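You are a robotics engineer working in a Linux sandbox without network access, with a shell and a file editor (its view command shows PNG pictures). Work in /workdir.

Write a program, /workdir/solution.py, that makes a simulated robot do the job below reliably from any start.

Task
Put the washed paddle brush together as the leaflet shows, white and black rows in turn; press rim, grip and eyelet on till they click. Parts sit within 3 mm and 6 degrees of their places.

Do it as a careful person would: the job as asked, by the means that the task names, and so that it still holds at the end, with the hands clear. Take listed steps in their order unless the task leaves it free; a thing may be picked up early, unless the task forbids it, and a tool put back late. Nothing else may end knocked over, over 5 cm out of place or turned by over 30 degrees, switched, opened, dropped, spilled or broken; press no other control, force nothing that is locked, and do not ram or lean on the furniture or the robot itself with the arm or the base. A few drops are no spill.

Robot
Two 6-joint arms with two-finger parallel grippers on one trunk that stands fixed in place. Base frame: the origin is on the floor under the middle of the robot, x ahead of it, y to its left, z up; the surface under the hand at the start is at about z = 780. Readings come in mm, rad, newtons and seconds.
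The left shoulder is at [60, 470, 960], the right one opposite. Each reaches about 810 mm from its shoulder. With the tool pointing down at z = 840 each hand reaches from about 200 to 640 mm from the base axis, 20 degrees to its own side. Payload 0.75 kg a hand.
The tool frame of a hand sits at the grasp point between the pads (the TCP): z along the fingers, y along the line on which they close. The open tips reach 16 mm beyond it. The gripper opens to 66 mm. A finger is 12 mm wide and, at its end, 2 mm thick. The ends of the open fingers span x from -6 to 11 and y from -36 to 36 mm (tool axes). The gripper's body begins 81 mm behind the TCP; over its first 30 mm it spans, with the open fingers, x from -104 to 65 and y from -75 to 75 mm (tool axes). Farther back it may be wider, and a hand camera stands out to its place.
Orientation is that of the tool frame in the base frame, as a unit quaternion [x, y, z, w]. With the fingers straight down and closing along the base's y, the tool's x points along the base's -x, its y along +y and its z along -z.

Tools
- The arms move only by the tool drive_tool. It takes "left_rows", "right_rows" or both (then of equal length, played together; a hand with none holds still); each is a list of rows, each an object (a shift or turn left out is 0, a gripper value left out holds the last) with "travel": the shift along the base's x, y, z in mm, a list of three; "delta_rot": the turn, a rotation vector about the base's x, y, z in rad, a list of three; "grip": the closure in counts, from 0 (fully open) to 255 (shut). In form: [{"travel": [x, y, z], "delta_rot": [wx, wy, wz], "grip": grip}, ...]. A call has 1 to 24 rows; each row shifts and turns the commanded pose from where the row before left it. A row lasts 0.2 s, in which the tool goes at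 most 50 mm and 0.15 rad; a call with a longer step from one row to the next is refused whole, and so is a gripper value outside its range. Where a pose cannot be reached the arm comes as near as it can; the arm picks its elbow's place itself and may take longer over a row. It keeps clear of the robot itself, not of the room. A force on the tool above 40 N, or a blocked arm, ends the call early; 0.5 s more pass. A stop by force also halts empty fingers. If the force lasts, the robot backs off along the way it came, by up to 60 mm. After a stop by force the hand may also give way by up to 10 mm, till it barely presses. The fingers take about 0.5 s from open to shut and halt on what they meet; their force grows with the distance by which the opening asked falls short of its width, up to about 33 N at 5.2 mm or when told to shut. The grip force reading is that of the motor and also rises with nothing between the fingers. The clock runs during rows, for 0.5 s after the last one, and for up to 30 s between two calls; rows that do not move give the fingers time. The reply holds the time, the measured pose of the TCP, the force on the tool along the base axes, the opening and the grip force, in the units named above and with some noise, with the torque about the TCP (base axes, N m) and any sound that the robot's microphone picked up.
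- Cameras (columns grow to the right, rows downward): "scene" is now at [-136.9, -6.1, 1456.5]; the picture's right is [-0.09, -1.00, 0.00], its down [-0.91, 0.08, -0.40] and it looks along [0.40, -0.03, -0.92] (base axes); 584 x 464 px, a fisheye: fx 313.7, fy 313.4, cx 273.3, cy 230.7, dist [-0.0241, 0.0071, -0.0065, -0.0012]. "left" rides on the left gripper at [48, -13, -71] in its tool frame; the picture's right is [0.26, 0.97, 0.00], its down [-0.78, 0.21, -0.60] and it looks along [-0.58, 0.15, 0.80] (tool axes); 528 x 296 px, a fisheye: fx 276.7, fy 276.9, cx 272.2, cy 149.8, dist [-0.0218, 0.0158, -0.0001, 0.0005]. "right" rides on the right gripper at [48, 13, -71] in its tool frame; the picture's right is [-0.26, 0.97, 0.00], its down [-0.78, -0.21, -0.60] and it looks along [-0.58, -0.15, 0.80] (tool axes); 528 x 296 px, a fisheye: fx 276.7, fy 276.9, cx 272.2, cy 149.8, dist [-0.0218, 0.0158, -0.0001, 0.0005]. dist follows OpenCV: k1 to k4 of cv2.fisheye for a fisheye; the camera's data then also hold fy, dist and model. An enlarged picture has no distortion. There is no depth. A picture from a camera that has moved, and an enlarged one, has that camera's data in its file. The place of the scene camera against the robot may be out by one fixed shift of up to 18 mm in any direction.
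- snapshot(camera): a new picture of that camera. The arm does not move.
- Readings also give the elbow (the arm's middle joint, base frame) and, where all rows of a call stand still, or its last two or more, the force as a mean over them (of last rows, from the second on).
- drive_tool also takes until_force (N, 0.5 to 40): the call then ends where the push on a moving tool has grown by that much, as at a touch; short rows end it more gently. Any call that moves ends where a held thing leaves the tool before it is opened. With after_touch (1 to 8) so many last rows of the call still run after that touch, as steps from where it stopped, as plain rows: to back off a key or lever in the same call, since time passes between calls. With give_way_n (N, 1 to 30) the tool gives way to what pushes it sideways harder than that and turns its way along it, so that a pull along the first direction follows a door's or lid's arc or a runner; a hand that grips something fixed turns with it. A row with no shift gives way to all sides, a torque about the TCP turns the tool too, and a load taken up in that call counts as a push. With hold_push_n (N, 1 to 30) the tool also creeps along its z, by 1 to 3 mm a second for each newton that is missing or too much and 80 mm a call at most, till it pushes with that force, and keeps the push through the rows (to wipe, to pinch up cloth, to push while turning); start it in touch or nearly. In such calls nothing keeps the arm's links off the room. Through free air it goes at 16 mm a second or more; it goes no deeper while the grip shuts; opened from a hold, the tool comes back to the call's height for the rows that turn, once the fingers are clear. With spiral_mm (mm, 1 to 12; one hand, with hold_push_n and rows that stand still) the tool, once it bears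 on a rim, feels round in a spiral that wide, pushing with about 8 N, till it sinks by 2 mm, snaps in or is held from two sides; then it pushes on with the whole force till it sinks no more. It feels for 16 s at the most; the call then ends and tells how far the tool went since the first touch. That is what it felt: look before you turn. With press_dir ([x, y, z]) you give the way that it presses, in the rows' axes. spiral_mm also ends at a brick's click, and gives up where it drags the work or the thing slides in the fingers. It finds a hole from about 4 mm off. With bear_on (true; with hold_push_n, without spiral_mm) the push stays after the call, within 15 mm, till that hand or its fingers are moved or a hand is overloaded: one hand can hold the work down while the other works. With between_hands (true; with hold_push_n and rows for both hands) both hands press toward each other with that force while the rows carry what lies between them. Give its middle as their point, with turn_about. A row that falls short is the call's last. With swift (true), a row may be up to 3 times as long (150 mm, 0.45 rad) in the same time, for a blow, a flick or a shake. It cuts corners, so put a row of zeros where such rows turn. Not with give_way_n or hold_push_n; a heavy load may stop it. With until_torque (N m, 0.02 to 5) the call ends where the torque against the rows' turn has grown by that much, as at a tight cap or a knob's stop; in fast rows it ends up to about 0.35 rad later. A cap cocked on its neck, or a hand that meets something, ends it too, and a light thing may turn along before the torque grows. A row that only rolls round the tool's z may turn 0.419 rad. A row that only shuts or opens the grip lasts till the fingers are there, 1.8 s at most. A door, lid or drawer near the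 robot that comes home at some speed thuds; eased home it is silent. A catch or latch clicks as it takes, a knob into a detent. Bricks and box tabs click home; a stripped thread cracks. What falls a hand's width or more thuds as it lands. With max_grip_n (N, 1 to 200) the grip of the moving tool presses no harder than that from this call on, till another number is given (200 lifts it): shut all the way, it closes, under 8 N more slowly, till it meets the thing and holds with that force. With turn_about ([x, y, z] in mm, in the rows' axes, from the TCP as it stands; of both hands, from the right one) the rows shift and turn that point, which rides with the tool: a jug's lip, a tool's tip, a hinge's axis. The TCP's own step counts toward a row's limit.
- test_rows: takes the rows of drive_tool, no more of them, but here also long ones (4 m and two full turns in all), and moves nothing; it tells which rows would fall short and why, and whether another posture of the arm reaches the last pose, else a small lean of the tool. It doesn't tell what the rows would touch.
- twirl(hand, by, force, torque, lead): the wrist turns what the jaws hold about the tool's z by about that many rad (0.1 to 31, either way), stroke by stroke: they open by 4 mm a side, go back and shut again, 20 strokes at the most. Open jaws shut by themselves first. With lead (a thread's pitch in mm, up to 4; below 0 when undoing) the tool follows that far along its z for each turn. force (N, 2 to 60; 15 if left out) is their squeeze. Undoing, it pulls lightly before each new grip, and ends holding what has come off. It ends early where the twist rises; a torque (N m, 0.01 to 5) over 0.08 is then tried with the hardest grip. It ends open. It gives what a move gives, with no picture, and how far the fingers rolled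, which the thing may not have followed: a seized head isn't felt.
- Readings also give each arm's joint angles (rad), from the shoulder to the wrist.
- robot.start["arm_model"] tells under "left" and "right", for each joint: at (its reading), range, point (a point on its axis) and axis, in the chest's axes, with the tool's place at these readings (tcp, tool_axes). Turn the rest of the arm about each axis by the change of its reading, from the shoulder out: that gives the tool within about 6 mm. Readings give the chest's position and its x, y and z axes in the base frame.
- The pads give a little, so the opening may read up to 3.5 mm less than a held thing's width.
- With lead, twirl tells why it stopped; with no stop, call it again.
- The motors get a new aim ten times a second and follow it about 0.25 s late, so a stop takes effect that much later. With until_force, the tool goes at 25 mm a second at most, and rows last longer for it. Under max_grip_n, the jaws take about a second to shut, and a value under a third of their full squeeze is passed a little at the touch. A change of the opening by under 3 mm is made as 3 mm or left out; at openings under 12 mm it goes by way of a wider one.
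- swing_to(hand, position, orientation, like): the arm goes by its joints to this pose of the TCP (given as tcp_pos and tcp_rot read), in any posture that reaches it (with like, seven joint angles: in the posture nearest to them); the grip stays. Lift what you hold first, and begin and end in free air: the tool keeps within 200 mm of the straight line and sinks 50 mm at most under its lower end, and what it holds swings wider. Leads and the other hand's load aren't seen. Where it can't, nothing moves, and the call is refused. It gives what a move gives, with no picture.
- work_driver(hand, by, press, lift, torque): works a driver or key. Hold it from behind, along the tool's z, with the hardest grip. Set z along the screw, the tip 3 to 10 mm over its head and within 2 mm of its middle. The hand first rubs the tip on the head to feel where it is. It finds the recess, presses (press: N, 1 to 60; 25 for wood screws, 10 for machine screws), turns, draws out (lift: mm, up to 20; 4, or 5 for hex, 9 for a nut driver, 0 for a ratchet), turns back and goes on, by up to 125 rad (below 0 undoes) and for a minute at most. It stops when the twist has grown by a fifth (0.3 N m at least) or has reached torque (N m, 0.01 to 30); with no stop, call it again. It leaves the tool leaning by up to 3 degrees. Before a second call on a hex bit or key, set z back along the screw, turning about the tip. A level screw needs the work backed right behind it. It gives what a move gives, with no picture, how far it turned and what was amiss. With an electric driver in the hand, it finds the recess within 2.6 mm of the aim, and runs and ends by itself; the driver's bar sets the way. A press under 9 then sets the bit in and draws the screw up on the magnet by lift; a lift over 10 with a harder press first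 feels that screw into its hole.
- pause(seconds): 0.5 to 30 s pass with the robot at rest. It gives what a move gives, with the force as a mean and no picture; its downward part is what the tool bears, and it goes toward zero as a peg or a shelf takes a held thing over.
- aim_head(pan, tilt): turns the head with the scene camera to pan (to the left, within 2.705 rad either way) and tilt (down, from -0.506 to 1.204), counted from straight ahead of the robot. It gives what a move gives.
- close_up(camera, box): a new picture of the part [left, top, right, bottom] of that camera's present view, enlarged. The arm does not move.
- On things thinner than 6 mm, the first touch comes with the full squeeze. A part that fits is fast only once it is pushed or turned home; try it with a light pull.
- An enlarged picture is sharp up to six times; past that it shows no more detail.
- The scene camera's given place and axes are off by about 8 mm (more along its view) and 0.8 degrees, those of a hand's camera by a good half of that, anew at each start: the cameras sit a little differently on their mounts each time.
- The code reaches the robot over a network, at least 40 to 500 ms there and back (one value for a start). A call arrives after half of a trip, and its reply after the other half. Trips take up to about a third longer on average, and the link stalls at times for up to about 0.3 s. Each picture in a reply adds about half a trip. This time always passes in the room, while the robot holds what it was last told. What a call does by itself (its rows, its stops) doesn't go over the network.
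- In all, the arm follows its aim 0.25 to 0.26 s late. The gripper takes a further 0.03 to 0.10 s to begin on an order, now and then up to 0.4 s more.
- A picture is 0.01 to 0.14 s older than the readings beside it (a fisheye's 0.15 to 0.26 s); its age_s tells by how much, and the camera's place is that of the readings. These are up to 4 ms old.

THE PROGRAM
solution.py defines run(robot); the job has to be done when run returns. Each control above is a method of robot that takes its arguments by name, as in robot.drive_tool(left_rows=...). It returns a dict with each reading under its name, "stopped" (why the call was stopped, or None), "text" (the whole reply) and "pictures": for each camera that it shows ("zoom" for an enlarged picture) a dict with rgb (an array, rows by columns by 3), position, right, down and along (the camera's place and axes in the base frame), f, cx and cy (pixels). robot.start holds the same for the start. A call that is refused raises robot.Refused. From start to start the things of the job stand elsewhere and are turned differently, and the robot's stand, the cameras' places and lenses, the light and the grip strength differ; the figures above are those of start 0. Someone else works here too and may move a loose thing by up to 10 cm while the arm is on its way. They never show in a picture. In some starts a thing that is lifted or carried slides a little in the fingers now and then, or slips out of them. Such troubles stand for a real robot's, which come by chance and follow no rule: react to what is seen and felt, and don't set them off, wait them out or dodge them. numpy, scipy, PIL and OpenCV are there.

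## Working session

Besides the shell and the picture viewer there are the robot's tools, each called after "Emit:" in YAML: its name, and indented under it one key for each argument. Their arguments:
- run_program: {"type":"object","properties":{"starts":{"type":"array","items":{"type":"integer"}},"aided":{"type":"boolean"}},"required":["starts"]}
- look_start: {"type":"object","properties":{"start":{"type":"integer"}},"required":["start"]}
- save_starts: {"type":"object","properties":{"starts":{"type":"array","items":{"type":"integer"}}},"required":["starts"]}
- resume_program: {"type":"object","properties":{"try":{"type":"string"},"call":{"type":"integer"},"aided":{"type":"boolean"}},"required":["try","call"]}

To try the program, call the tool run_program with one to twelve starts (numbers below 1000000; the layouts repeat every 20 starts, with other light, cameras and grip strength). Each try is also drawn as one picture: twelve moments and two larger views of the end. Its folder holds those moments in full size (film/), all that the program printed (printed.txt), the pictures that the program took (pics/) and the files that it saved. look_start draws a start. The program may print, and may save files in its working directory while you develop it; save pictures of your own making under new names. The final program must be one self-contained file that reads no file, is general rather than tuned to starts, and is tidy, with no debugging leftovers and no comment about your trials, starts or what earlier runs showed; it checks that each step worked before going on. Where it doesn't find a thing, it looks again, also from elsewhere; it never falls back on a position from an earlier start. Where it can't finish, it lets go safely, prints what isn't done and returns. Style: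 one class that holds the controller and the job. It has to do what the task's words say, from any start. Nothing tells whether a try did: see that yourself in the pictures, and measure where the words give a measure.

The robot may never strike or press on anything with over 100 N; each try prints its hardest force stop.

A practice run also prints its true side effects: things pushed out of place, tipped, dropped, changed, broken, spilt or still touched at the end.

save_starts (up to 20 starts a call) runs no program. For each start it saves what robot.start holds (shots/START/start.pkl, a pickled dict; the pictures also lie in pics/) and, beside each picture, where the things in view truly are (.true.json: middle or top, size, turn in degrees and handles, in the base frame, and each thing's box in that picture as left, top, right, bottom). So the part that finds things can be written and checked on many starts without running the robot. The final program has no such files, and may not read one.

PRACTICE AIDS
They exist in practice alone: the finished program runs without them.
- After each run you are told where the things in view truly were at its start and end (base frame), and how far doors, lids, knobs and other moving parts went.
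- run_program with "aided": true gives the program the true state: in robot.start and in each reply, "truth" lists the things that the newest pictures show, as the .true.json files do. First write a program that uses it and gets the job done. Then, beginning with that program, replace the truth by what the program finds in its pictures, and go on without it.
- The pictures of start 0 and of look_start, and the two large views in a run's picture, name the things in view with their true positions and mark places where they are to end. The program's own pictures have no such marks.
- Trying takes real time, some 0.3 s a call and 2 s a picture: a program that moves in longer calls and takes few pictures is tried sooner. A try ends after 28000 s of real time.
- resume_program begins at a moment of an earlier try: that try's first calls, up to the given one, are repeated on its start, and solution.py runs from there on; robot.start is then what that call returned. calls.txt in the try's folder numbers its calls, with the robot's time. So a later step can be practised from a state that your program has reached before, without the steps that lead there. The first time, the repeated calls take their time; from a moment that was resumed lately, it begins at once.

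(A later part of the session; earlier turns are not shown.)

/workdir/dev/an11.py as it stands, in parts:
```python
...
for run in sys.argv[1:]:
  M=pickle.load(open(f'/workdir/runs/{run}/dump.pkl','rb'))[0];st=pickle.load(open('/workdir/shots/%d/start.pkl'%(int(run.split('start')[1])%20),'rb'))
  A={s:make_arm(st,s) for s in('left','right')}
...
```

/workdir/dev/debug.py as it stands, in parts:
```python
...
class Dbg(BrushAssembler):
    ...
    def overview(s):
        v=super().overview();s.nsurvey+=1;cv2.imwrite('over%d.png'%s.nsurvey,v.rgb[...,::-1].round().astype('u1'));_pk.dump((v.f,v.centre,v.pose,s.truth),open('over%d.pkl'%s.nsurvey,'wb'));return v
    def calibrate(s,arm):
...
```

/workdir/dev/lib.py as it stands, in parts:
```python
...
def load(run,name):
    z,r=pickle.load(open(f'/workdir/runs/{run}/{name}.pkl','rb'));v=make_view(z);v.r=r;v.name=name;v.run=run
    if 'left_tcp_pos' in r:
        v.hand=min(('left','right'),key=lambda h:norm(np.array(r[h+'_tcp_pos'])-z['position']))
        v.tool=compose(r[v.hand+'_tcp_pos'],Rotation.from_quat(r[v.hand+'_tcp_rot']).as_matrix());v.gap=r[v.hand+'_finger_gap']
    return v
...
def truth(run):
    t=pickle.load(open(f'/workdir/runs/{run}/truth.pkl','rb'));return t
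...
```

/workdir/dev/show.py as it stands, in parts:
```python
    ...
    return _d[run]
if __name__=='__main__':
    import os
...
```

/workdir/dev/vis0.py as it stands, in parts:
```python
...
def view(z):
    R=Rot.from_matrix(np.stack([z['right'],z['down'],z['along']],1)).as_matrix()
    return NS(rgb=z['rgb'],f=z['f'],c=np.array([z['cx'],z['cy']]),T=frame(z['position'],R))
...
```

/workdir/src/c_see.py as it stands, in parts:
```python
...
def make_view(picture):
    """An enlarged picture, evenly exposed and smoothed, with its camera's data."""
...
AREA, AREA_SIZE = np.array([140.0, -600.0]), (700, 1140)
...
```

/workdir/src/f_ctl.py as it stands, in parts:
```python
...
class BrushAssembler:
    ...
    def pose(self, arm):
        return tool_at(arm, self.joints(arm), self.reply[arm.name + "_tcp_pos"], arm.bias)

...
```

Emit:
run_program:
  starts: [0,1,8,10,11,12,13,14,18,19]
  aided: true

```text
start 0: the program ran to its end; ended at 9 s after 10 calls; force stops 0; side effects: none; picture: runs/025_start0/film.png
truly, at the start (base frame, mm): paddle brush body middle [510.0, 55.0, 785.0], turned -90.0 degrees; pin row middle [438.0, 372.0, 803.0], turned -104.0 degrees; bristle row middle [411.0, 267.0, 802.0], turned -104.0 degrees; pin row middle [431.0, 346.0, 803.0], turned -104.0 degrees; bristle row middle [405.0, 241.0, 802.0], turned -104.0 degrees; pin row middle [425.0, 319.0, 803.0], turned -104.0 degrees; bristle row middle [398.0, 215.0, 802.0], turned -104.0 degrees; pin row middle [418.0, 293.0, 803.0], turned -104.0 degrees; slotted cushion middle [588.0, -61.0, 791.0], turned -88.0 degrees; brush rim middle [466.0, -176.0, 793.0], turned -80.0 degrees; handle grip middle [437.0, 101.0, 786.0], turned 101.0 degrees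; hanging eyelet middle [526.0, -216.0, 796.0], turned -89.0 degrees; brush parts board middle [478.0, -174.0, 787.0], turned -80.0 degrees; drying rack middle [418.0, 293.0, 788.0], turned -104.0 degrees; brush leaflet middle [770.0, -9.0, 913.0], turned -83.0 degrees
truly, at the end (base frame, mm): paddle brush body middle [510.0, 55.0, 785.0], turned -90.0 degrees; pin row middle [438.0, 372.0, 803.0], turned -104.0 degrees; bristle row middle [411.0, 267.0, 802.0], turned -104.0 degrees; pin row middle [431.0, 346.0, 803.0], turned -104.0 degrees; bristle row middle [405.0, 241.0, 802.0], turned -104.0 degrees; pin row middle [425.0, 319.0, 803.0], turned -104.0 degrees; bristle row middle [398.0, 215.0, 802.0], turned -104.0 degrees; pin row middle [418.0, 293.0, 803.0], turned -104.0 degrees; slotted cushion middle [588.0, -61.0, 791.0], turned -88.0 degrees; brush rim middle [466.0, -176.0, 793.0], turned -80.0 degrees; handle grip middle [437.0, 101.0, 786.0], turned 101.0 degrees; tail comb middle [345.0, -570.0, 759.0], turned -82.0 degrees; drying rack middle [418.0, 293.0, 788.0], turned -104.0 degrees; brush parts board middle [478.0, -174.0, 787.0], turned -80.0 degrees; sideboard top drawer middle [492.0, 452.0, 640.0], slid to 0.0 (shut 0.0, open 400.0)
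truly, parts that move: sideboard top drawer slides from 0 (shut) to 400 (open) mm: 0 at the start, 0 to 0 on the way, 0 at the end

start 1: the program ran to its end; ended at 7 s after 10 calls; force stops 0; side effects: none; picture: runs/025_start1/film.png
truly, at the start (base frame, mm): paddle brush body middle [552.0, -144.0, 785.0], turned -89.0 degrees; pin row middle [441.0, 166.0, 803.0], turned -92.0 degrees; bristle row middle [437.0, 58.0, 802.0], turned -92.0 degrees; pin row middle [440.0, 139.0, 803.0], turned -92.0 degrees; bristle row middle [437.0, 31.0, 802.0], turned -92.0 degrees; pin row middle [439.0, 112.0, 803.0], turned -92.0 degrees; bristle row middle [436.0, 4.0, 802.0], turned -92.0 degrees; pin row middle [438.0, 85.0, 803.0], turned -92.0 degrees; slotted cushion middle [445.0, -242.0, 785.0], turned 2.0 degrees; brush rim middle [518.0, -380.0, 793.0], turned -93.0 degrees; handle grip middle [611.0, -127.0, 786.0], turned -39.0 degrees; hanging eyelet middle [447.0, -111.0, 788.0], turned -29.0 degrees; drying rack middle [438.0, 85.0, 788.0], turned -92.0 degrees; brush parts board middle [530.0, -381.0, 787.0], turned -93.0 degrees
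truly, at the end (base frame, mm): paddle brush body middle [552.0, -144.0, 785.0], turned -89.0 degrees; pin row middle [441.0, 166.0, 803.0], turned -92.0 degrees; bristle row middle [437.0, 58.0, 802.0], turned -92.0 degrees; pin row middle [440.0, 139.0, 803.0], turned -92.0 degrees; bristle row middle [437.0, 31.0, 802.0], turned -92.0 degrees; pin row middle [439.0, 112.0, 803.0], turned -92.0 degrees; pin row middle [438.0, 85.0, 803.0], turned -92.0 degrees; slotted cushion middle [445.0, -242.0, 785.0], turned 2.0 degrees; brush rim middle [518.0, -380.0, 793.0], turned -93.0 degrees; handle grip middle [611.0, -127.0, 786.0], turned -39.0 degrees; hanging eyelet middle [447.0, -111.0, 788.0], turned -29.0 degrees; brush parts board middle [530.0, -381.0, 787.0], turned -93.0 degrees; tail comb middle [395.0, -770.0, 759.0], turned -82.0 degrees

start 8: the program ran to its end; ended at 9 s after 10 calls; force stops 0; side effects: none; picture: runs/025_start8/film.png
truly, at the start (base frame, mm): paddle brush body middle [439.0, -63.0, 785.0], turned -89.0 degrees; pin row middle [373.0, 268.0, 803.0], turned -102.0 degrees; bristle row middle [350.0, 162.0, 802.0], turned -102.0 degrees; pin row middle [367.0, 242.0, 803.0], turned -102.0 degrees; bristle row middle [345.0, 136.0, 802.0], turned -102.0 degrees; pin row middle [361.0, 215.0, 803.0], turned -102.0 degrees; bristle row middle [339.0, 110.0, 802.0], turned -102.0 degrees; pin row middle [356.0, 189.0, 803.0], turned -102.0 degrees; slotted cushion middle [366.0, -112.0, 789.0], turned -48.0 degrees; brush rim middle [418.0, -285.0, 793.0], turned -90.0 degrees; handle grip middle [546.0, -49.0, 786.0], turned 177.0 degrees; hanging eyelet middle [578.0, -91.0, 788.0], turned -17.0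 degrees; drying rack middle [356.0, 189.0, 788.0], turned -102.0 degrees; brush parts board middle [430.0, -285.0, 787.0], turned -90.0 degrees; brush leaflet middle [706.0, -66.0, 913.0], turned -88.0 degrees
truly, at the end (base frame, mm): paddle brush body middle [439.0, -63.0, 785.0], turned -89.0 degrees; pin row middle [373.0, 268.0, 803.0], turned -102.0 degrees; bristle row middle [350.0, 162.0, 802.0], turned -102.0 degrees; pin row middle [367.0, 242.0, 803.0], turned -102.0 degrees; bristle row middle [345.0, 136.0, 802.0], turned -102.0 degrees; pin row middle [361.0, 215.0, 803.0], turned -102.0 degrees; bristle row middle [339.0, 110.0, 802.0], turned -102.0 degrees; pin row middle [356.0, 189.0, 803.0], turned -102.0 degrees; slotted cushion middle [366.0, -112.0, 789.0], turned -48.0 degrees; brush rim middle [418.0, -285.0, 793.0], turned -90.0 degrees; handle grip middle [546.0, -49.0, 786.0], turned 177.0 degrees; brush parts board middle [430.0, -285.0, 787.0], turned -90.0 degrees; drying rack middle [356.0, 189.0, 788.0], turned -102.0 degrees; tail comb middle [295.0, -670.0, 759.0], turned -82.0 degrees; sideboard top drawer middle [442.0, 352.0, 640.0], slid to 0.0 (shut 0.0, open 400.0); hairbrush middle [613.0, 386.0, 796.0], turned 9.0 degrees
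truly, parts that move: sideboard top drawer slides from 0 (shut) to 400 (open) mm: 0 at the start, 0 to 0 on the way, 0 at the end

start 10: the program ran to its end; ended at 6 s after 10 calls; force stops 0; side effects: none; picture: runs/025_start10/film.png
truly, at the start (base frame, mm): paddle brush body middle [503.0, 37.0, 785.0], turned -86.0 degrees; pin row middle [413.0, 316.0, 803.0], turned -93.0 degrees; bristle row middle [408.0, 208.0, 802.0], turned -93.0 degrees; pin row middle [412.0, 289.0, 803.0], turned -93.0 degrees; bristle row middle [407.0, 181.0, 802.0], turned -93.0 degrees; pin row middle [411.0, 262.0, 803.0], turned -93.0 degrees; bristle row middle [406.0, 154.0, 802.0], turned -93.0 degrees; pin row middle [409.0, 235.0, 803.0], turned -93.0 degrees; slotted cushion middle [561.0, -76.0, 790.0], turned -28.0 degrees; brush rim middle [468.0, -235.0, 793.0], turned -90.0 degrees; handle grip middle [378.0, -280.0, 794.0], turned -86.0 degrees; hanging eyelet middle [579.0, -414.0, 765.0], turned -24.0 degrees; brush parts board middle [480.0, -235.0, 787.0], turned -90.0 degrees; drying rack middle [409.0, 235.0, 788.0], turned -93.0 degrees
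truly, at the end (base frame, mm): paddle brush body middle [503.0, 37.0, 785.0], turned -86.0 degrees; pin row middle [413.0, 316.0, 803.0], turned -93.0 degrees; bristle row middle [408.0, 208.0, 802.0], turned -93.0 degrees; pin row middle [412.0, 289.0, 803.0], turned -93.0 degrees; bristle row middle [407.0, 181.0, 802.0], turned -93.0 degrees; pin row middle [411.0, 262.0, 803.0], turned -93.0 degrees; bristle row middle [406.0, 154.0, 802.0], turned -93.0 degrees; pin row middle [409.0, 235.0, 803.0], turned -93.0 degrees; slotted cushion middle [561.0, -76.0, 790.0], turned -28.0 degrees; brush rim middle [468.0, -235.0, 793.0], turned -90.0 degrees; handle grip middle [378.0, -280.0, 794.0], turned -86.0 degrees; hanging eyelet middle [579.0, -414.0, 765.0], turned -24.0 degrees; drying rack middle [409.0, 235.0, 788.0], turned -93.0 degrees; tail comb middle [345.0, -620.0, 759.0], turned -82.0 degrees; brush parts board middle [480.0, -235.0, 787.0], turned -90.0 degrees; sideboard top drawer middle [492.0, 403.0, 640.0], slid to 0.0 (shut 0.0, open 400.0)
truly, parts that move: sideboard top drawer slides from 0 (shut) to 400 (open) mm: 0 at the start, 0 to 0 on the way, 0 at the end

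start 11: the program ran to its end; ended at 8 s after 10 calls; force stops 0; side effects: none; picture: runs/025_start11/film.png
truly, at the start (base frame, mm): paddle brush body middle [467.0, -75.0, 785.0], turned -88.0 degrees; pin row middle [354.0, 209.0, 803.0], turned -101.0 degrees; bristle row middle [333.0, 103.0, 802.0], turned -101.0 degrees; pin row middle [349.0, 182.0, 803.0], turned -101.0 degrees; bristle row middle [328.0, 76.0, 802.0], turned -101.0 degrees; pin row middle [343.0, 156.0, 803.0], turned -101.0 degrees; bristle row middle [323.0, 50.0, 802.0], turned -101.0 degrees; pin row middle [338.0, 129.0, 803.0], turned -101.0 degrees; slotted cushion middle [520.0, 18.0, 785.0], turned -107.0 degrees; brush rim middle [417.0, -331.0, 793.0], turned -91.0 degrees; handle grip middle [534.0, -122.0, 786.0], turned -72.0 degrees; drying rack middle [338.0, 129.0, 788.0], turned -101.0 degrees; brush parts board middle [429.0, -331.0, 787.0], turned -91.0 degrees; brush leaflet middle [690.0, -120.0, 913.0], turned -95.0 degrees
truly, at the end (base frame, mm): paddle brush body middle [467.0, -75.0, 785.0], turned -88.0 degrees; pin row middle [354.0, 209.0, 803.0], turned -101.0 degrees; bristle row middle [333.0, 103.0, 802.0], turned -101.0 degrees; pin row middle [349.0, 182.0, 803.0], turned -101.0 degrees; bristle row middle [328.0, 76.0, 802.0], turned -101.0 degrees; pin row middle [343.0, 156.0, 803.0], turned -101.0 degrees; bristle row middle [323.0, 50.0, 802.0], turned -101.0 degrees; pin row middle [338.0, 129.0, 803.0], turned -101.0 degrees; slotted cushion middle [520.0, 18.0, 785.0], turned -107.0 degrees; brush rim middle [417.0, -331.0, 793.0], turned -91.0 degrees; handle grip middle [534.0, -122.0, 786.0], turned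 -72.0 degrees; hanging eyelet middle [490.0, -388.0, 796.0], turned 146.0 degrees; brush parts board middle [429.0, -331.0, 787.0], turned -91.0 degrees; drying rack middle [338.0, 129.0, 788.0], turned -101.0 degrees; tail comb middle [295.0, -720.0, 759.0], turned -82.0 degrees; sideboard top drawer middle [442.0, 302.0, 640.0], slid to 0.0 (shut 0.0, open 400.0)
truly, parts that move: sideboard top drawer slides from 0 (shut) to 400 (open) mm: 0 at the start, 0 to 0 on the way, 0 at the end

start 12: the program ran to its end; ended at 9 s after 10 calls; force stops 0; side effects: none; picture: runs/025_start12/film.png
truly, at the start (base frame, mm): paddle brush body middle [548.0, -60.0, 785.0], turned -106.0 degrees; pin row middle [499.0, 274.0, 803.0], turned -101.0 degrees; bristle row middle [477.0, 168.0, 802.0], turned -101.0 degrees; pin row middle [493.0, 248.0, 803.0], turned -101.0 degrees; bristle row middle [472.0, 142.0, 802.0], turned -101.0 degrees; pin row middle [488.0, 221.0, 803.0], turned -101.0 degrees; bristle row middle [467.0, 115.0, 802.0], turned -101.0 degrees; pin row middle [483.0, 195.0, 803.0], turned -101.0 degrees; slotted cushion middle [454.0, -128.0, 789.0], turned 131.0 degrees; brush rim middle [518.0, -285.0, 793.0], turned -90.0 degrees; handle grip middle [752.0, -362.0, 786.0], turned 160.0 degrees; hanging eyelet middle [379.0, -365.0, 788.0], turned 178.0 degrees; drying rack middle [483.0, 195.0, 788.0], turned -101.0 degrees; brush parts board middle [530.0, -285.0, 787.0], turned -90.0 degrees
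truly, at the end (base frame, mm): paddle brush body middle [548.0, -60.0, 785.0], turned -106.0 degrees; pin row middle [499.0, 274.0, 803.0], turned -101.0 degrees; bristle row middle [477.0, 168.0, 802.0], turned -101.0 degrees; pin row middle [493.0, 248.0, 803.0], turned -101.0 degrees; bristle row middle [472.0, 142.0, 802.0], turned -101.0 degrees; pin row middle [488.0, 221.0, 803.0], turned -101.0 degrees; bristle row middle [467.0, 115.0, 802.0], turned -101.0 degrees; pin row middle [483.0, 195.0, 803.0], turned -101.0 degrees; slotted cushion middle [454.0, -128.0, 789.0], turned 131.0 degrees; brush rim middle [518.0, -285.0, 793.0], turned -90.0 degrees; handle grip middle [752.0, -362.0, 786.0], turned 160.0 degrees; hanging eyelet middle [379.0, -365.0, 788.0], turned 178.0 degrees; brush parts board middle [530.0, -285.0, 787.0], turned -90.0 degrees; tail comb middle [395.0, -670.0, 759.0], turned -82.0 degrees; drying rack middle [483.0, 195.0, 788.0], turned -101.0 degrees

start 13: the program ran to its end; ended at 6 s after 10 calls; force stops 0; side effects: none; picture: runs/025_start13/film.png
truly, at the start (base frame, mm): paddle brush body middle [599.0, 19.0, 785.0], turned -91.0 degrees; pin row middle [459.0, 319.0, 803.0], turned -90.0 degrees; bristle row middle [458.0, 211.0, 802.0], turned -90.0 degrees; pin row middle [459.0, 292.0, 803.0], turned -90.0 degrees; bristle row middle [458.0, 184.0, 802.0], turned -90.0 degrees; pin row middle [459.0, 265.0, 803.0], turned -90.0 degrees; bristle row middle [458.0, 157.0, 802.0], turned -90.0 degrees; pin row middle [459.0, 238.0, 803.0], turned -90.0 degrees; slotted cushion middle [456.0, 33.0, 785.0], turned -59.0 degrees; brush rim middle [515.0, -234.0, 793.0], turned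 -90.0 degrees; handle grip middle [396.0, -330.0, 786.0], turned -178.0 degrees; hanging eyelet middle [611.0, -293.0, 796.0], turned 11.0 degrees; drying rack middle [459.0, 238.0, 788.0], turned -90.0 degrees; brush parts board middle [527.0, -234.0, 787.0], turned -90.0 degrees
truly, at the end (base frame, mm): paddle brush body middle [599.0, 19.0, 785.0], turned -91.0 degrees; pin row middle [459.0, 319.0, 803.0], turned -90.0 degrees; bristle row middle [458.0, 211.0, 802.0], turned -90.0 degrees; pin row middle [459.0, 292.0, 803.0], turned -90.0 degrees; bristle row middle [458.0, 184.0, 802.0], turned -90.0 degrees; pin row middle [459.0, 265.0, 803.0], turned -90.0 degrees; bristle row middle [458.0, 157.0, 802.0], turned -90.0 degrees; pin row middle [459.0, 238.0, 803.0], turned -90.0 degrees; slotted cushion middle [456.0, 33.0, 785.0], turned -59.0 degrees; brush rim middle [515.0, -234.0, 793.0], turned -90.0 degrees; handle grip middle [396.0, -330.0, 786.0], turned -178.0 degrees; tail comb middle [395.0, -620.0, 759.0], turned -82.0 degrees; drying rack middle [459.0, 238.0, 788.0], turned -90.0 degrees; brush parts board middle [527.0, -234.0, 787.0], turned -90.0 degrees; sideboard top drawer middle [542.0, 402.0, 640.0], slid to 0.0 (shut 0.0, open 400.0)
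truly, parts that move: sideboard top drawer slides from 0 (shut) to 400 (open) mm: 0 at the start, 0 to 0 on the way, 0 at the end

start 14: the program ran to its end; ended at 8 s after 10 calls; force stops 0; side effects: none; picture: runs/025_start14/film.png
truly, at the start (base frame, mm): paddle brush body middle [453.0, -102.0, 785.0], turned -89.0 degrees; pin row middle [364.0, 211.0, 803.0], turned -95.0 degrees; bristle row middle [355.0, 103.0, 802.0], turned -95.0 degrees; pin row middle [362.0, 184.0, 803.0], turned -95.0 degrees; bristle row middle [353.0, 76.0, 802.0], turned -95.0 degrees; pin row middle [360.0, 157.0, 803.0], turned -95.0 degrees; bristle row middle [351.0, 49.0, 802.0], turned -95.0 degrees; pin row middle [357.0, 130.0, 803.0], turned -95.0 degrees; slotted cushion middle [449.0, -236.0, 793.0], turned -162.0 degrees; brush rim middle [417.0, -342.0, 793.0], turned -89.0 degrees; handle grip middle [516.0, -318.0, 794.0], turned -156.0 degrees; hanging eyelet middle [299.0, -131.0, 788.0], turned 34.0 degrees; drying rack middle [357.0, 130.0, 788.0], turned -95.0 degrees; brush parts board middle [429.0, -342.0, 787.0], turned -89.0 degrees; hairbrush middle [624.0, 190.0, 796.0], turned 1.0 degrees; hair clump middle [696.0, 192.0, 814.0]
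truly, at the end (base frame, mm): paddle brush body middle [453.0, -102.0, 785.0], turned -89.0 degrees; pin row middle [364.0, 211.0, 803.0], turned -95.0 degrees; bristle row middle [355.0, 103.0, 802.0], turned -95.0 degrees; pin row middle [362.0, 184.0, 803.0], turned -95.0 degrees; bristle row middle [353.0, 76.0, 802.0], turned -95.0 degrees; pin row middle [360.0, 157.0, 803.0], turned -95.0 degrees; bristle row middle [351.0, 49.0, 802.0], turned -95.0 degrees; pin row middle [357.0, 130.0, 803.0], turned -95.0 degrees; slotted cushion middle [449.0, -236.0, 793.0], turned -162.0 degrees; brush rim middle [417.0, -342.0, 793.0], turned -89.0 degrees; handle grip middle [516.0, -318.0, 794.0], turned -156.0 degrees; hanging eyelet middle [299.0, -131.0, 788.0], turned 34.0 degrees; brush parts board middle [429.0, -342.0, 787.0], turned -89.0 degrees; tail comb middle [295.0, -720.0, 759.0], turned -82.0 degrees; drying rack middle [357.0, 130.0, 788.0], turned -95.0 degrees; sideboard top drawer middle [442.0, 303.0, 640.0], slid to 0.0 (shut 0.0, open 400.0)
truly, parts that move: sideboard top drawer slides from 0 (shut) to 400 (open) mm: 0 at the start, 0 to 0 on the way, 0 at the end

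start 18: the program ran to its end; ended at 6 s after 10 calls; force stops 0; side effects: none; picture: runs/025_start18/film.png
truly, at the start (base frame, mm): paddle brush body middle [527.0, -63.0, 785.0], turned -100.0 degrees; pin row middle [405.0, 215.0, 803.0], turned -95.0 degrees; bristle row middle [395.0, 107.0, 802.0], turned -95.0 degrees; pin row middle [402.0, 188.0, 803.0], turned -95.0 degrees; bristle row middle [393.0, 80.0, 802.0], turned -95.0 degrees; pin row middle [400.0, 161.0, 803.0], turned -95.0 degrees; bristle row middle [391.0, 54.0, 802.0], turned -95.0 degrees; pin row middle [398.0, 134.0, 803.0], turned -95.0 degrees; slotted cushion middle [546.0, -171.0, 791.0], turned 114.0 degrees; brush rim middle [468.0, -335.0, 793.0], turned -90.0 degrees; handle grip middle [321.0, -37.0, 786.0], turned -129.0 degrees; hanging eyelet middle [563.0, -348.0, 796.0], turned 140.0 degrees; drying rack middle [398.0, 134.0, 788.0], turned -95.0 degrees; brush parts board middle [480.0, -335.0, 787.0], turned -90.0 degrees; hairbrush middle [674.0, 190.0, 796.0], turned 1.0 degrees
truly, at the end (base frame, mm): paddle brush body middle [527.0, -63.0, 785.0], turned -100.0 degrees; pin row middle [405.0, 215.0, 803.0], turned -95.0 degrees; bristle row middle [395.0, 107.0, 802.0], turned -95.0 degrees; pin row middle [402.0, 188.0, 803.0], turned -95.0 degrees; bristle row middle [393.0, 80.0, 802.0], turned -95.0 degrees; pin row middle [400.0, 161.0, 803.0], turned -95.0 degrees; bristle row middle [391.0, 54.0, 802.0], turned -95.0 degrees; pin row middle [398.0, 134.0, 803.0], turned -95.0 degrees; slotted cushion middle [546.0, -171.0, 791.0], turned 114.0 degrees; brush rim middle [468.0, -335.0, 793.0], turned -90.0 degrees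; handle grip middle [321.0, -37.0, 786.0], turned -129.0 degrees; hanging eyelet middle [563.0, -348.0, 796.0], turned 140.0 degrees; brush parts board middle [480.0, -335.0, 787.0], turned -90.0 degrees; tail comb middle [345.0, -720.0, 759.0], turned -82.0 degrees; drying rack middle [398.0, 134.0, 788.0], turned -95.0 degrees; sideboard top drawer middle [492.0, 302.0, 640.0], slid to 0.0 (shut 0.0, open 400.0)
truly, parts that move: sideboard top drawer slides from 0 (shut) to 400 (open) mm: 0 at the start, 0 to 0 on the way, 0 at the end

start 19: the program ran to its end; ended at 7 s after 10 calls; force stops 0; side effects: none; picture: runs/025_start19/film.png
truly, at the start (base frame, mm): paddle brush body middle [590.0, -27.0, 785.0], turned -108.0 degrees; pin row middle [423.0, 263.0, 803.0], turned -87.0 degrees; bristle row middle [428.0, 155.0, 802.0], turned -87.0 degrees; pin row middle [424.0, 236.0, 803.0], turned -87.0 degrees; bristle row middle [430.0, 128.0, 802.0], turned -87.0 degrees; pin row middle [426.0, 209.0, 803.0], turned -87.0 degrees; bristle row middle [431.0, 101.0, 802.0], turned -87.0 degrees; pin row middle [427.0, 182.0, 803.0], turned -87.0 degrees; slotted cushion middle [602.0, -291.0, 793.0], turned -86.0 degrees; brush rim middle [512.0, -297.0, 793.0], turned -86.0 degrees; handle grip middle [558.0, -128.0, 793.0], turned -9.0 degrees; hanging eyelet middle [502.0, -36.0, 788.0], turned -86.0 degrees; drying rack middle [427.0, 182.0, 788.0], turned -87.0 degrees; brush parts board middle [524.0, -296.0, 787.0], turned -86.0 degrees
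truly, at the end (base frame, mm): paddle brush body middle [590.0, -27.0, 785.0], turned -108.0 degrees; pin row middle [423.0, 263.0, 803.0], turned -87.0 degrees; bristle row middle [428.0, 155.0, 802.0], turned -87.0 degrees; pin row middle [424.0, 236.0, 803.0], turned -87.0 degrees; bristle row middle [430.0, 128.0, 802.0], turned -87.0 degrees; pin row middle [426.0, 209.0, 803.0], turned -87.0 degrees; bristle row middle [431.0, 101.0, 802.0], turned -87.0 degrees; pin row middle [427.0, 182.0, 803.0], turned -87.0 degrees; slotted cushion middle [602.0, -291.0, 793.0], turned -86.0 degrees; brush rim middle [512.0, -297.0, 793.0], turned -86.0 degrees; handle grip middle [558.0, -128.0, 793.0], turned -9.0 degrees; hanging eyelet middle [502.0, -36.0, 788.0], turned -86.0 degrees; brush parts board middle [524.0, -296.0, 787.0], turned -86.0 degrees; drying rack middle [427.0, 182.0, 788.0], turned -87.0 degrees; tail comb middle [395.0, -670.0, 759.0], turned -82.0 degrees
```

```bash
cd /workdir; cat > dev/ov.py <<'E'
import pickle,glob,sys,time
for f in sorted(glob.glob('/workdir/src/[a-e]_*.py')): exec(compile(open(f).read(),f,'exec'))
np.set_printoptions(suppress=True,linewidth=160,precision=2)
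RUN={**{n:21 for n in(2,4,5,6)},**{n:24 for n in(3,7,9,15,16,17)},**{n:25 for n in(0,1,8,10,11,12,13,14,18,19)}}
def over(n,run=None,k=1):
    d='/workdir/runs/%03d_start%d/'%(run or RUN[n],n);f,c,pose,truth=pickle.load(open(d+'over%d.pkl'%k,'rb'))
    rgb=cv2.imread(d+'over%d.png'%k)[...,::-1].astype('f4')
    if rgb.shape[1]<1710:rgb=np.pad(rgb,((0,0),(0,1710-rgb.shape[1]),(0,0)),mode='edge')
    v=make_view(dict(rgb=rgb,f=f,cx=c[0],cy=c[1],position=pose[:3,3],right=pose[:3,0],down=pose[:3,1],along=pose[:3,2]));v.truth=truth;return v
def bright(rgb):return np.clip(255*(rgb/np.percentile(rgb,99.5))**.8,0,255).astype('u1')
def save(ims,cols,name='v/a.png'):
    h=max(i.shape[0] for i in ims);w=max(i.shape[1] for i in ims)
    W=np.zeros((h*((len(ims)+cols-1)//cols),w*cols,3),'u1')
    for k,i in enumerate(ims):W[h*(k//cols):h*(k//cols)+i.shape[0],w*(k%cols):w*(k%cols)+i.shape[1]]=i
    cv2.imwrite('/workdir/'+name,W[...,::-1])
if __name__=='__main__':
    ims=[]
    for n in map(int,sys.argv[3:]):
        s=float(sys.argv[2]);im=cv2.resize(bright(over(n).rgb)[::-1,::-1],None,fx=s,fy=s,interpolation=cv2.INTER_AREA);cv2.putText(im,str(n),(3,18),0,.7,(255,255,0),2);ims.append(im)
    save(ims,int(sys.argv[1]))
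E
python3 dev/ov.py 3 0.33 0 1 8 10 11 12 13 14 18 19 7 16
```

```text
(no output)
```

View /workdir/v/a.png

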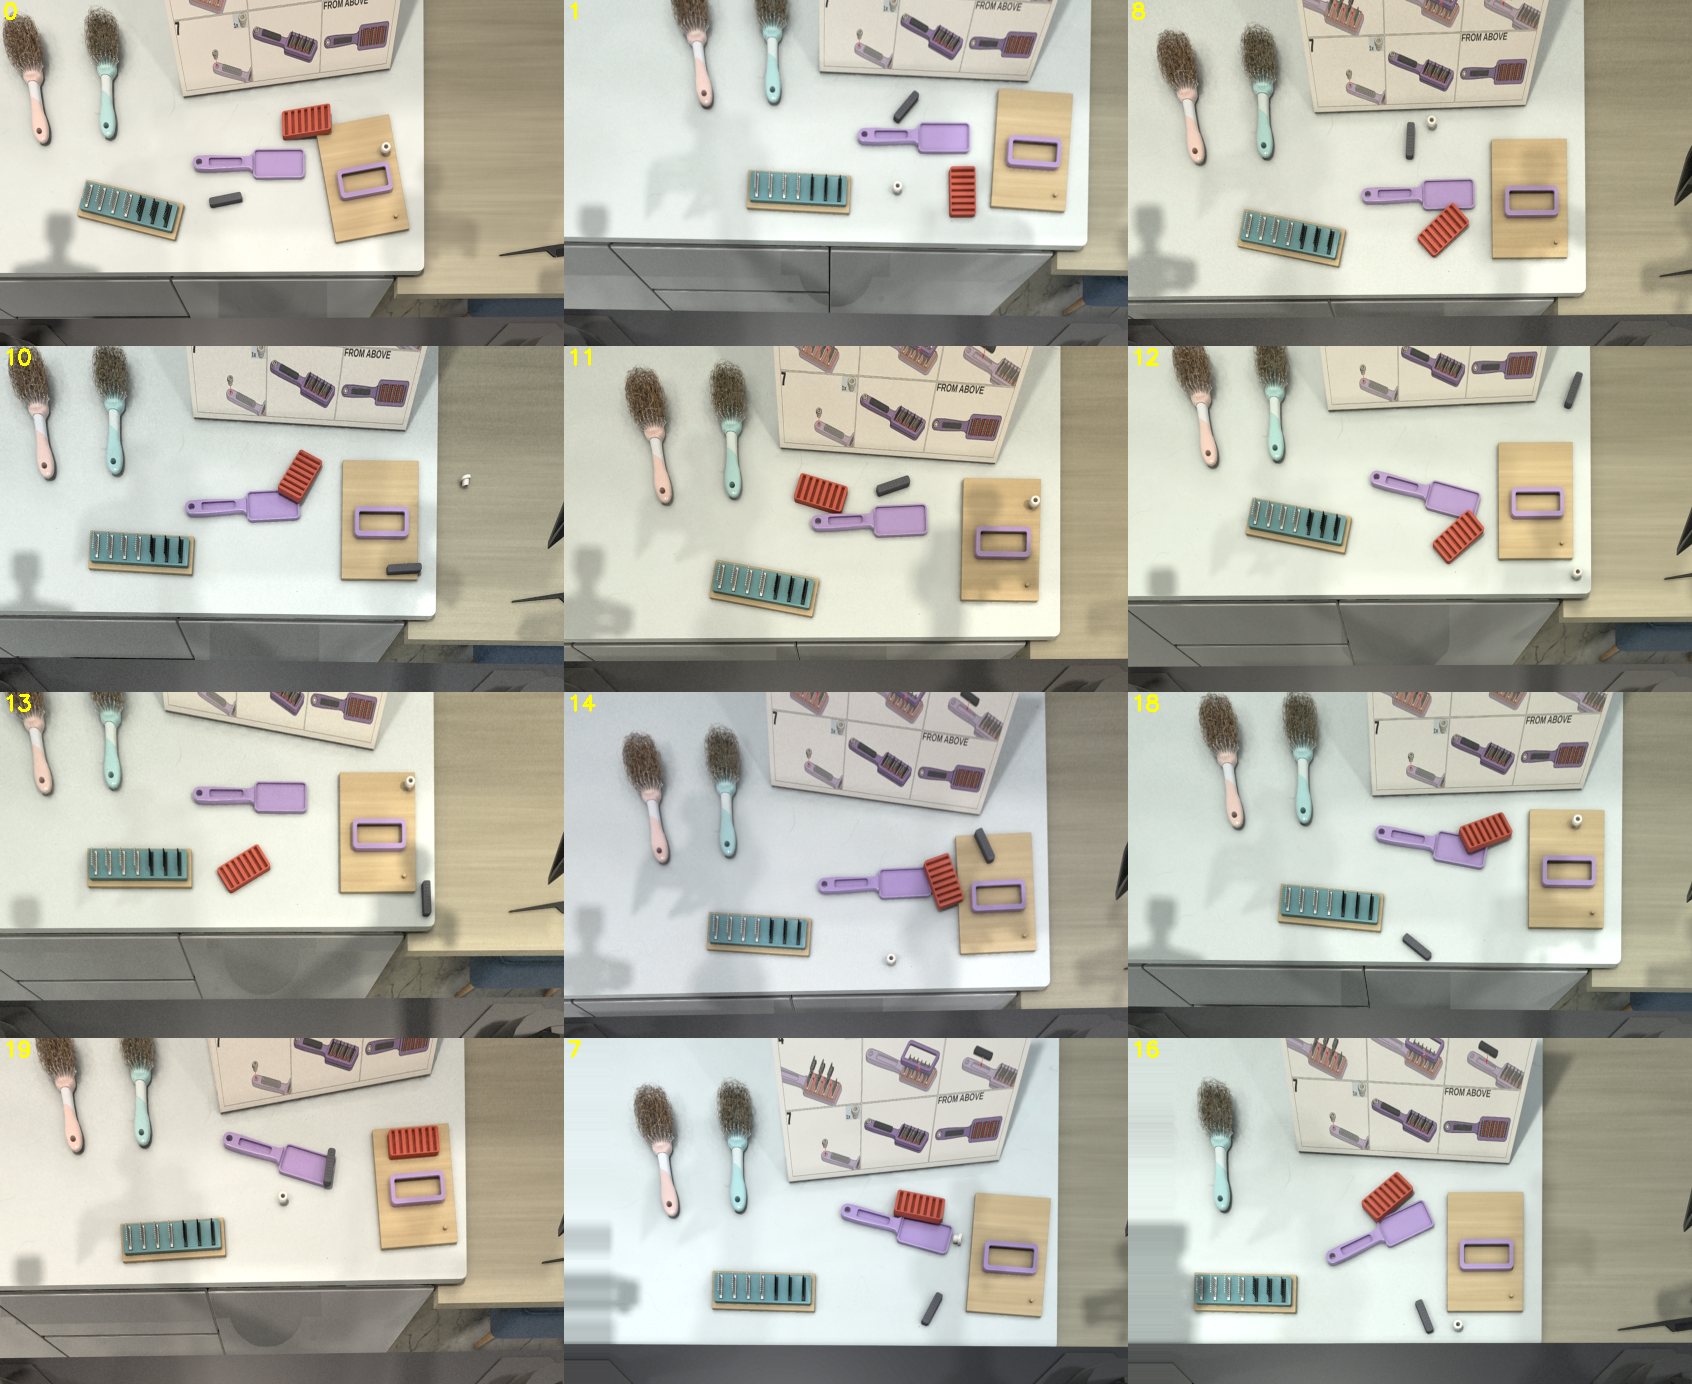

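```bash
cd /workdir; cat > dev/t6.py <<'E'
from ov import *
def table_map(view, seed):
    image = np.log(cv2.GaussianBlur(cv2.resize(view.smooth, AREA_SIZE[::-1], interpolation=cv2.INTER_AREA), (0, 0), 0.8))
    dx, dy = np.gradient(image, axis=(0, 1))
    slope = np.hypot(dx, dy).max(2)
    plain = cv2.erode((slope < TH).astype(np.uint8), np.ones((3, 3)))
    labels = cv2.connectedComponents(plain, connectivity=4)[1]
    ring = cv2.circle(np.zeros_like(plain), (seed - AREA)[::-1].astype(int), 130, 1, 30)
    return labels == np.bincount(labels[(ring & plain) > 0]).argmax(),slope
TH=float(sys.argv[1]);ims=[]
for n in range(20):
    v=over(n);seed=np.array([t for t in v.truth.values() if 'rack' in t['name']][0]['centre'][:2])
    b,slope=table_map(v,seed);im=bright(cv2.resize(v.rgb,AREA_SIZE[::-1],interpolation=cv2.INTER_AREA));im[b]=im[b]*[.6,1,.6]
    print(n,np.percentile(slope[b],[50,99]).round(4)*1000,end=' ')
    im=cv2.resize(im[::-1,::-1],None,fx=.33,fy=.33,interpolation=cv2.INTER_AREA);cv2.putText(im,str(n),(3,18),0,.7,(255,255,0),2);ims.append(im)
save(ims,4)
E
python3 dev/t6.py 0.014
```

```text
0 [ 2.5 10.6] 1 [ 3.4 10.7] 2 [ 4.1 11. ] 3 [ 2.7 11.2] 4 [ 2.2 10.6] 5 [ 1.9 10.1] 6 [ 3.8 10.9] 7 [ 2.3 10.9] 8 [ 4.7 11.6] 9 [ 2.1 11.3] 10 [ 5.1 11.9] 11 [ 4.2 11.2] 12 [ 2.8 10.6] 13 [ 4.5 11.5] 14 [ 4.1 11.3] 15 [ 2.5 10.1] 16 [ 3.3 10.7] 17 [ 2.8 10.6] 18 [ 3.7 11. ] 19 [ 4.  11.2] 
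```

View /workdir/v/a.png

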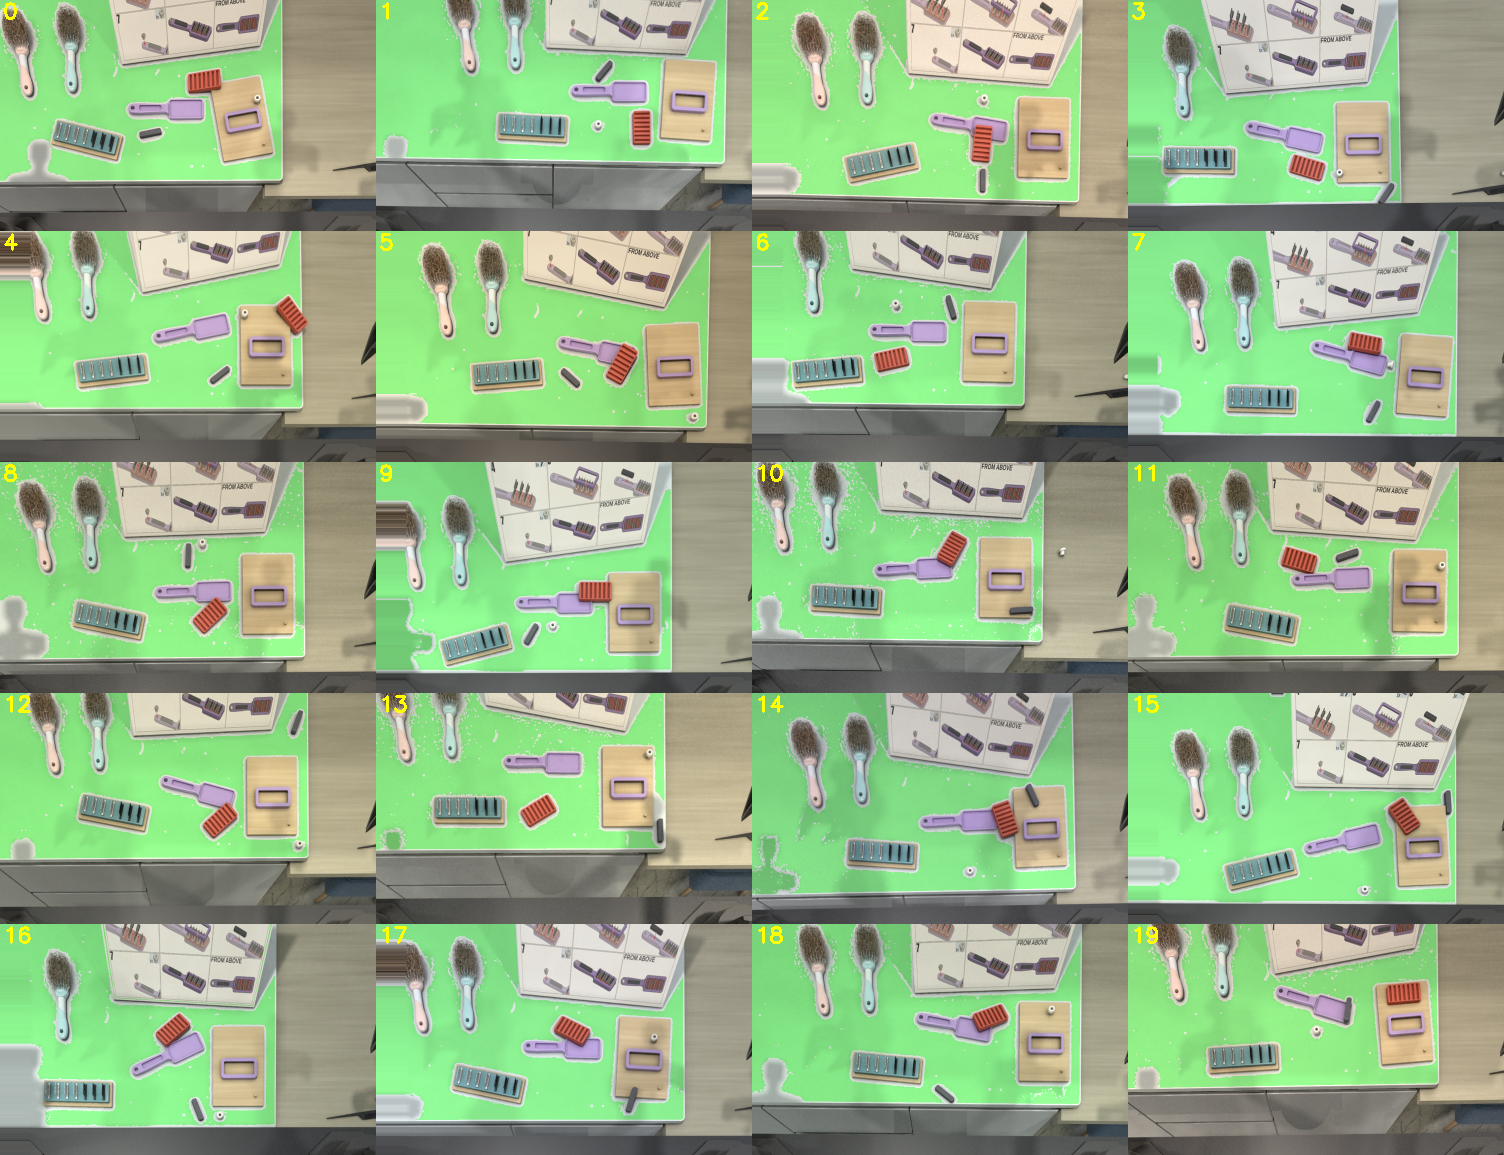

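```bash
cd /workdir; cat > dev/t6b.py <<'E'
from ov import *
src=open('dev/t6.py').read().split('TH=float')[0];exec(src)
for n in range(20):
    v=over(n);seed=np.array([t for t in v.truth.values() if 'rack' in t['name']][0]['centre'][:2]);a=[]
    for TH in(.01,.014,.018,.022,.026,.03,.035,.04,.05,.06):a.append(int(table_map(v,seed)[0].sum()/1000))
    print(n,a)
E
python3 dev/t6b.py
```

```text
0 [229, 242, 250, 260, 268, 271, 276, 279, 308, 317]
1 [286, 304, 314, 319, 322, 326, 332, 361, 376, 413]
2 [289, 318, 327, 346, 352, 356, 360, 378, 400, 422]
3 [213, 241, 248, 263, 267, 271, 274, 277, 287, 337]
4 [266, 279, 286, 290, 293, 295, 298, 308, 344, 354]
5 [327, 340, 350, 364, 369, 373, 381, 385, 404, 422]
6 [204, 223, 244, 250, 254, 258, 265, 279, 295, 299]
7 [301, 322, 337, 357, 363, 367, 370, 377, 429, 442]
8 [222, 266, 281, 301, 314, 318, 322, 326, 360, 381]
9 [238, 282, 295, 301, 306, 309, 316, 322, 364, 399]
10 [170, 234, 252, 265, 271, 274, 281, 283, 318, 339]
11 [263, 302, 331, 339, 344, 347, 351, 355, 384, 412]
12 [259, 274, 281, 288, 291, 294, 296, 302, 328, 340]
13 [195, 233, 246, 254, 258, 261, 264, 267, 271, 325]
14 [290, 332, 344, 354, 358, 361, 368, 391, 417, 436]
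15 [330, 344, 361, 367, 372, 375, 379, 385, 396, 443]
16 [224, 240, 275, 282, 287, 290, 297, 299, 345, 363]
17 [265, 279, 295, 301, 305, 307, 315, 333, 358, 374]
18 [268, 292, 307, 315, 320, 323, 329, 336, 373, 384]
19 [246, 274, 284, 291, 295, 298, 300, 310, 330, 337]
```

```bash
cd /workdir; grep -n "eyelet" runs/024_start7/log.txt | sed 's/  */ /g' | cut -c1-130 | head -50
```

```text
1:9 SURVEY ['body(430 -192 780 y-105 t0)', 'rack(314 128 780 y-91 t0)', 'cushion(480 -180 780 y-101 t0)', 'rim(377 -358 780 y-94 t
33:137 fit 29 adopt eyelet 0.55 0.76 [ 3.5 2.9 -3.2 -1.7 -0.7 -0. ] z776.8 T(410 -246 788 y11)
359:1141 fit 235 searc eyelet 0.51 0.87 [ 6.3 -3.8 13. -90.5 32. 116.5] z793.0 T(410 -246 788 y11)
360:1141 fit 236 searc eyelet 0.50 0.87 [ 5.9 -2.3 4.6 -90.5 31.9 116.6] z784.6 T(410 -246 788 y11)
361:1141 fit 237 searc eyelet 0.48 0.88 [ 5.1 -0. -8. -90.3 27.9 119.9] z772.0 T(410 -246 788 y11)
362:1141 fit 238 searc eyelet 0.49 0.87 [ 4.7 -4.5 6. -89.2 27.6 120.5] z786.0 T(410 -246 788 y11)
363:1141 fit 239 searc eyelet 0.43 0.85 [-16.3 -1.9 5.2 -70.2 46.8 94.9] z785.2 T(410 -246 788 y11)
364:1155 fit 240 searc eyelet 0.53 0.87 [ 12.3 -48.1 5.3 -45.6 63. 61. ] z785.3 T(410 -246 788 y11)
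365:1155 fit 241 searc eyelet 0.49 0.86 [ 13.9 -48.1 13.6 -44.6 64.2 59.9] z793.6 T(410 -246 788 y11)
366:1155 fit 242 searc eyelet 0.54 0.87 [ 13.4 -49.4 -7.7 -46.3 62.8 61.5] z772.3 T(410 -246 788 y11)
367:1155 fit 243 searc eyelet 0.52 0.87 [ 12.2 -48.1 5.2 -45.1 62.8 61. ] z785.2 T(410 -246 788 y11)
368:1155 fit 244 searc eyelet 0.54 0.86 [-20.5 -38.8 5. -45.1 62.8 61. ] z785.0 T(410 -246 788 y11)
369:1155 TROUBLE the eyelet was not found call 780
370:1178 SURVEY ['eyelet(422 -254 780 y11 t0)']
371:1190 fit 245 searc eyelet 0.43 0.87 [ 5.3 -3.3 13.5 -84.9 32.3 118.3] z793.5 T(410 -246 788 y11)
372:1190 fit 246 searc eyelet 0.40 0.87 [ 3.4 -3.9 6. -84.2 30.3 120.2] z786.0 T(410 -246 788 y11)
373:1190 fit 247 searc eyelet 0.44 0.88 [ 3.4 0.5 -7.9 -86.8 28. 121.1] z772.1 T(410 -246 788 y11)
374:1190 fit 248 searc eyelet 0.36 0.87 [ 5.4 -1.2 5.7 -89.2 27.6 120.5] z785.7 T(410 -246 788 y11)
375:1190 fit 249 searc eyelet 0.42 0.85 [-17.6 -1.5 4.8 -75.1 42.6 101.5] z784.8 T(410 -246 788 y11)
376:1204 fit 250 searc eyelet 0.53 0.87 [ 13.1 -47.9 13.3 -46.2 63.2 61.1] z793.3 T(410 -246 788 y11)
377:1204 fit 251 searc eyelet 0.53 0.87 [ 13.9 -49.3 -7.6 -45.8 62.5 61.5] z772.4 T(410 -246 788 y11)
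378:1204 fit 252 searc eyelet 0.52 0.87 [ 13.4 -48.5 5.5 -45.8 63. 61.1] z785.5 T(410 -246 788 y11)
379:1204 fit 253 searc eyelet 0.52 0.87 [ 13.3 -48.4 5.3 -45.1 62.8 61. ] z785.3 T(410 -246 788 y11)
380:1204 fit 254 searc eyelet 0.49 0.86 [-21.2 -38.4 5.1 -45.1 62.8 61. ] z785.1 T(410 -246 788 y11)
381:1204 TROUBLE the eyelet was not found call 799
382:1223 SURVEY ['eyelet(422 -254 780 y11 t0)']
383:1235 fit 255 searc eyelet 0.49 0.87 [ 5.7 -4.1 13.3 -92.7 28.9 118.2] z793.3 T(410 -246 788 y11)
384:1235 fit 256 searc eyelet 0.50 0.87 [ 3.9 -4.2 5.2 -92.5 27.4 119.4] z785.2 T(410 -246 788 y11)
385:1235 fit 257 searc eyelet 0.44 0.88 [ 4. -0.5 -7.6 -85.1 31.1 119.2] z772.4 T(410 -246 788 y11)
386:1235 fit 258 searc eyelet 0.48 0.87 [ 4. -4.2 5.8 -89.2 27.6 120.5] z785.8 T(410 -246 788 y11)
387:1235 fit 259 searc eyelet 0.43 0.85 [-16.3 -1.8 5.4 -75.1 42.6 101.5] z785.4 T(410 -246 788 y11)
388:1241 fit 260 searc eyelet 0.58 0.87 [ -9.3 -22.7 -7.7 -41.7 67.5 53.4] z772.3 T(410 -246 788 y11)
389:1241 fit 261 searc eyelet 0.67 0.87 [ -3.5 -14.2 13.7 69.4 52.3 -88.4] z793.7 T(410 -246 788 y11)
390:1241 fit 262 searc eyelet 0.67 0.87 [ -2.9 -15.8 5.5 69.2 52.7 -88.1] z785.5 T(410 -246 788 y11)
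391:1241 fit 263 searc eyelet 0.58 0.87 [ -6.3 -14.7 5.1 67.1 49.4 -90.6] z785.1 T(410 -246 788 y11)
392:1241 fit 264 searc eyelet 0.59 0.86 [-28.3 -8.2 5.3 67.1 49.4 -90.6] z785.3 T(410 -246 788 y11)
393:1259 fit 265 searc eyelet 0.42 0.85 [ -3. -14.6 18.6 137.5 -0.4 -34.6] z792.9 T(410 -246 788 y11)
394:1259 fit 266 searc eyelet 0.43 0.85 [ 3.8 -18.2 17.7 139.9 -1.4 -35.5] z786.0 T(410 -246 788 y11)
395:1259 fit 267 searc eyelet 0.64 0.86 [ -6.2 2.4 -20.7 8.1 -3.8 -2.2] z786.7 T(410 -246 788 y11)
396:1259 fit 268 searc eyelet 0.40 0.85 [ 4.2 -17.3 17. 136.6 -1.1 -37. ] z785.5 T(410 -246 788 y11)
397:1259 fit 269 searc eyelet 0.61 0.86 [ -4.7 2.7 -21.3 9.4 -3.6 -2.2] z785.2 T(410 -246 788 y11)
398:1259 PICK right eyelet (426 -249 785 y-105 t73) grasp 127 lean 25 stretch 360 call 820
399:1266 fit 270 refit eyelet 0.52 0.86 [-1.5 -0.1 0.2 -0.6 0.2 0. ] z786.6 T(410 -246 788 y11)
400:1269 fit 271 searc eyelet 0.49 0.86 [-2. -3.6 21.5 -8.1 1.7 2.3] z793.4 T(410 -246 788 y11)
401:1269 fit 272 searc eyelet 0.51 0.86 [ 6.5 -6. 22.1 -11.1 0.6 2.4] z785.4 T(410 -246 788 y11)
402:1269 fit 273 searc eyelet 0.48 0.83 [ -3. 9.6 19.4 -10.2 2. 2.3] z793.7 T(410 -246 788 y11)
403:1269 fit 274 searc eyelet 0.50 0.86 [ 6.4 -4.6 21.7 -7.9 0. 2.4] z785.4 T(410 -246 788 y11)
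404:1269 fit 275 searc eyelet 0.46 0.88 [ 5.4 15.3 18.6 -7.9 -0. 2.4] z785.4 T(410 -246 788 y11)
405:1275 fit 276 searc eyelet 0.38 0.88 [ 33.9 0.8 20.3 -168.8 1.1 49.1] z758.7 T(410 -246 788 y11)
406:1275 fit 277 searc eyelet 0.33 0.87 [ 20.6 -3.2 24.6 -172.8 -0.5 50.4] z772.7 T(410 -246 788 y11)
```

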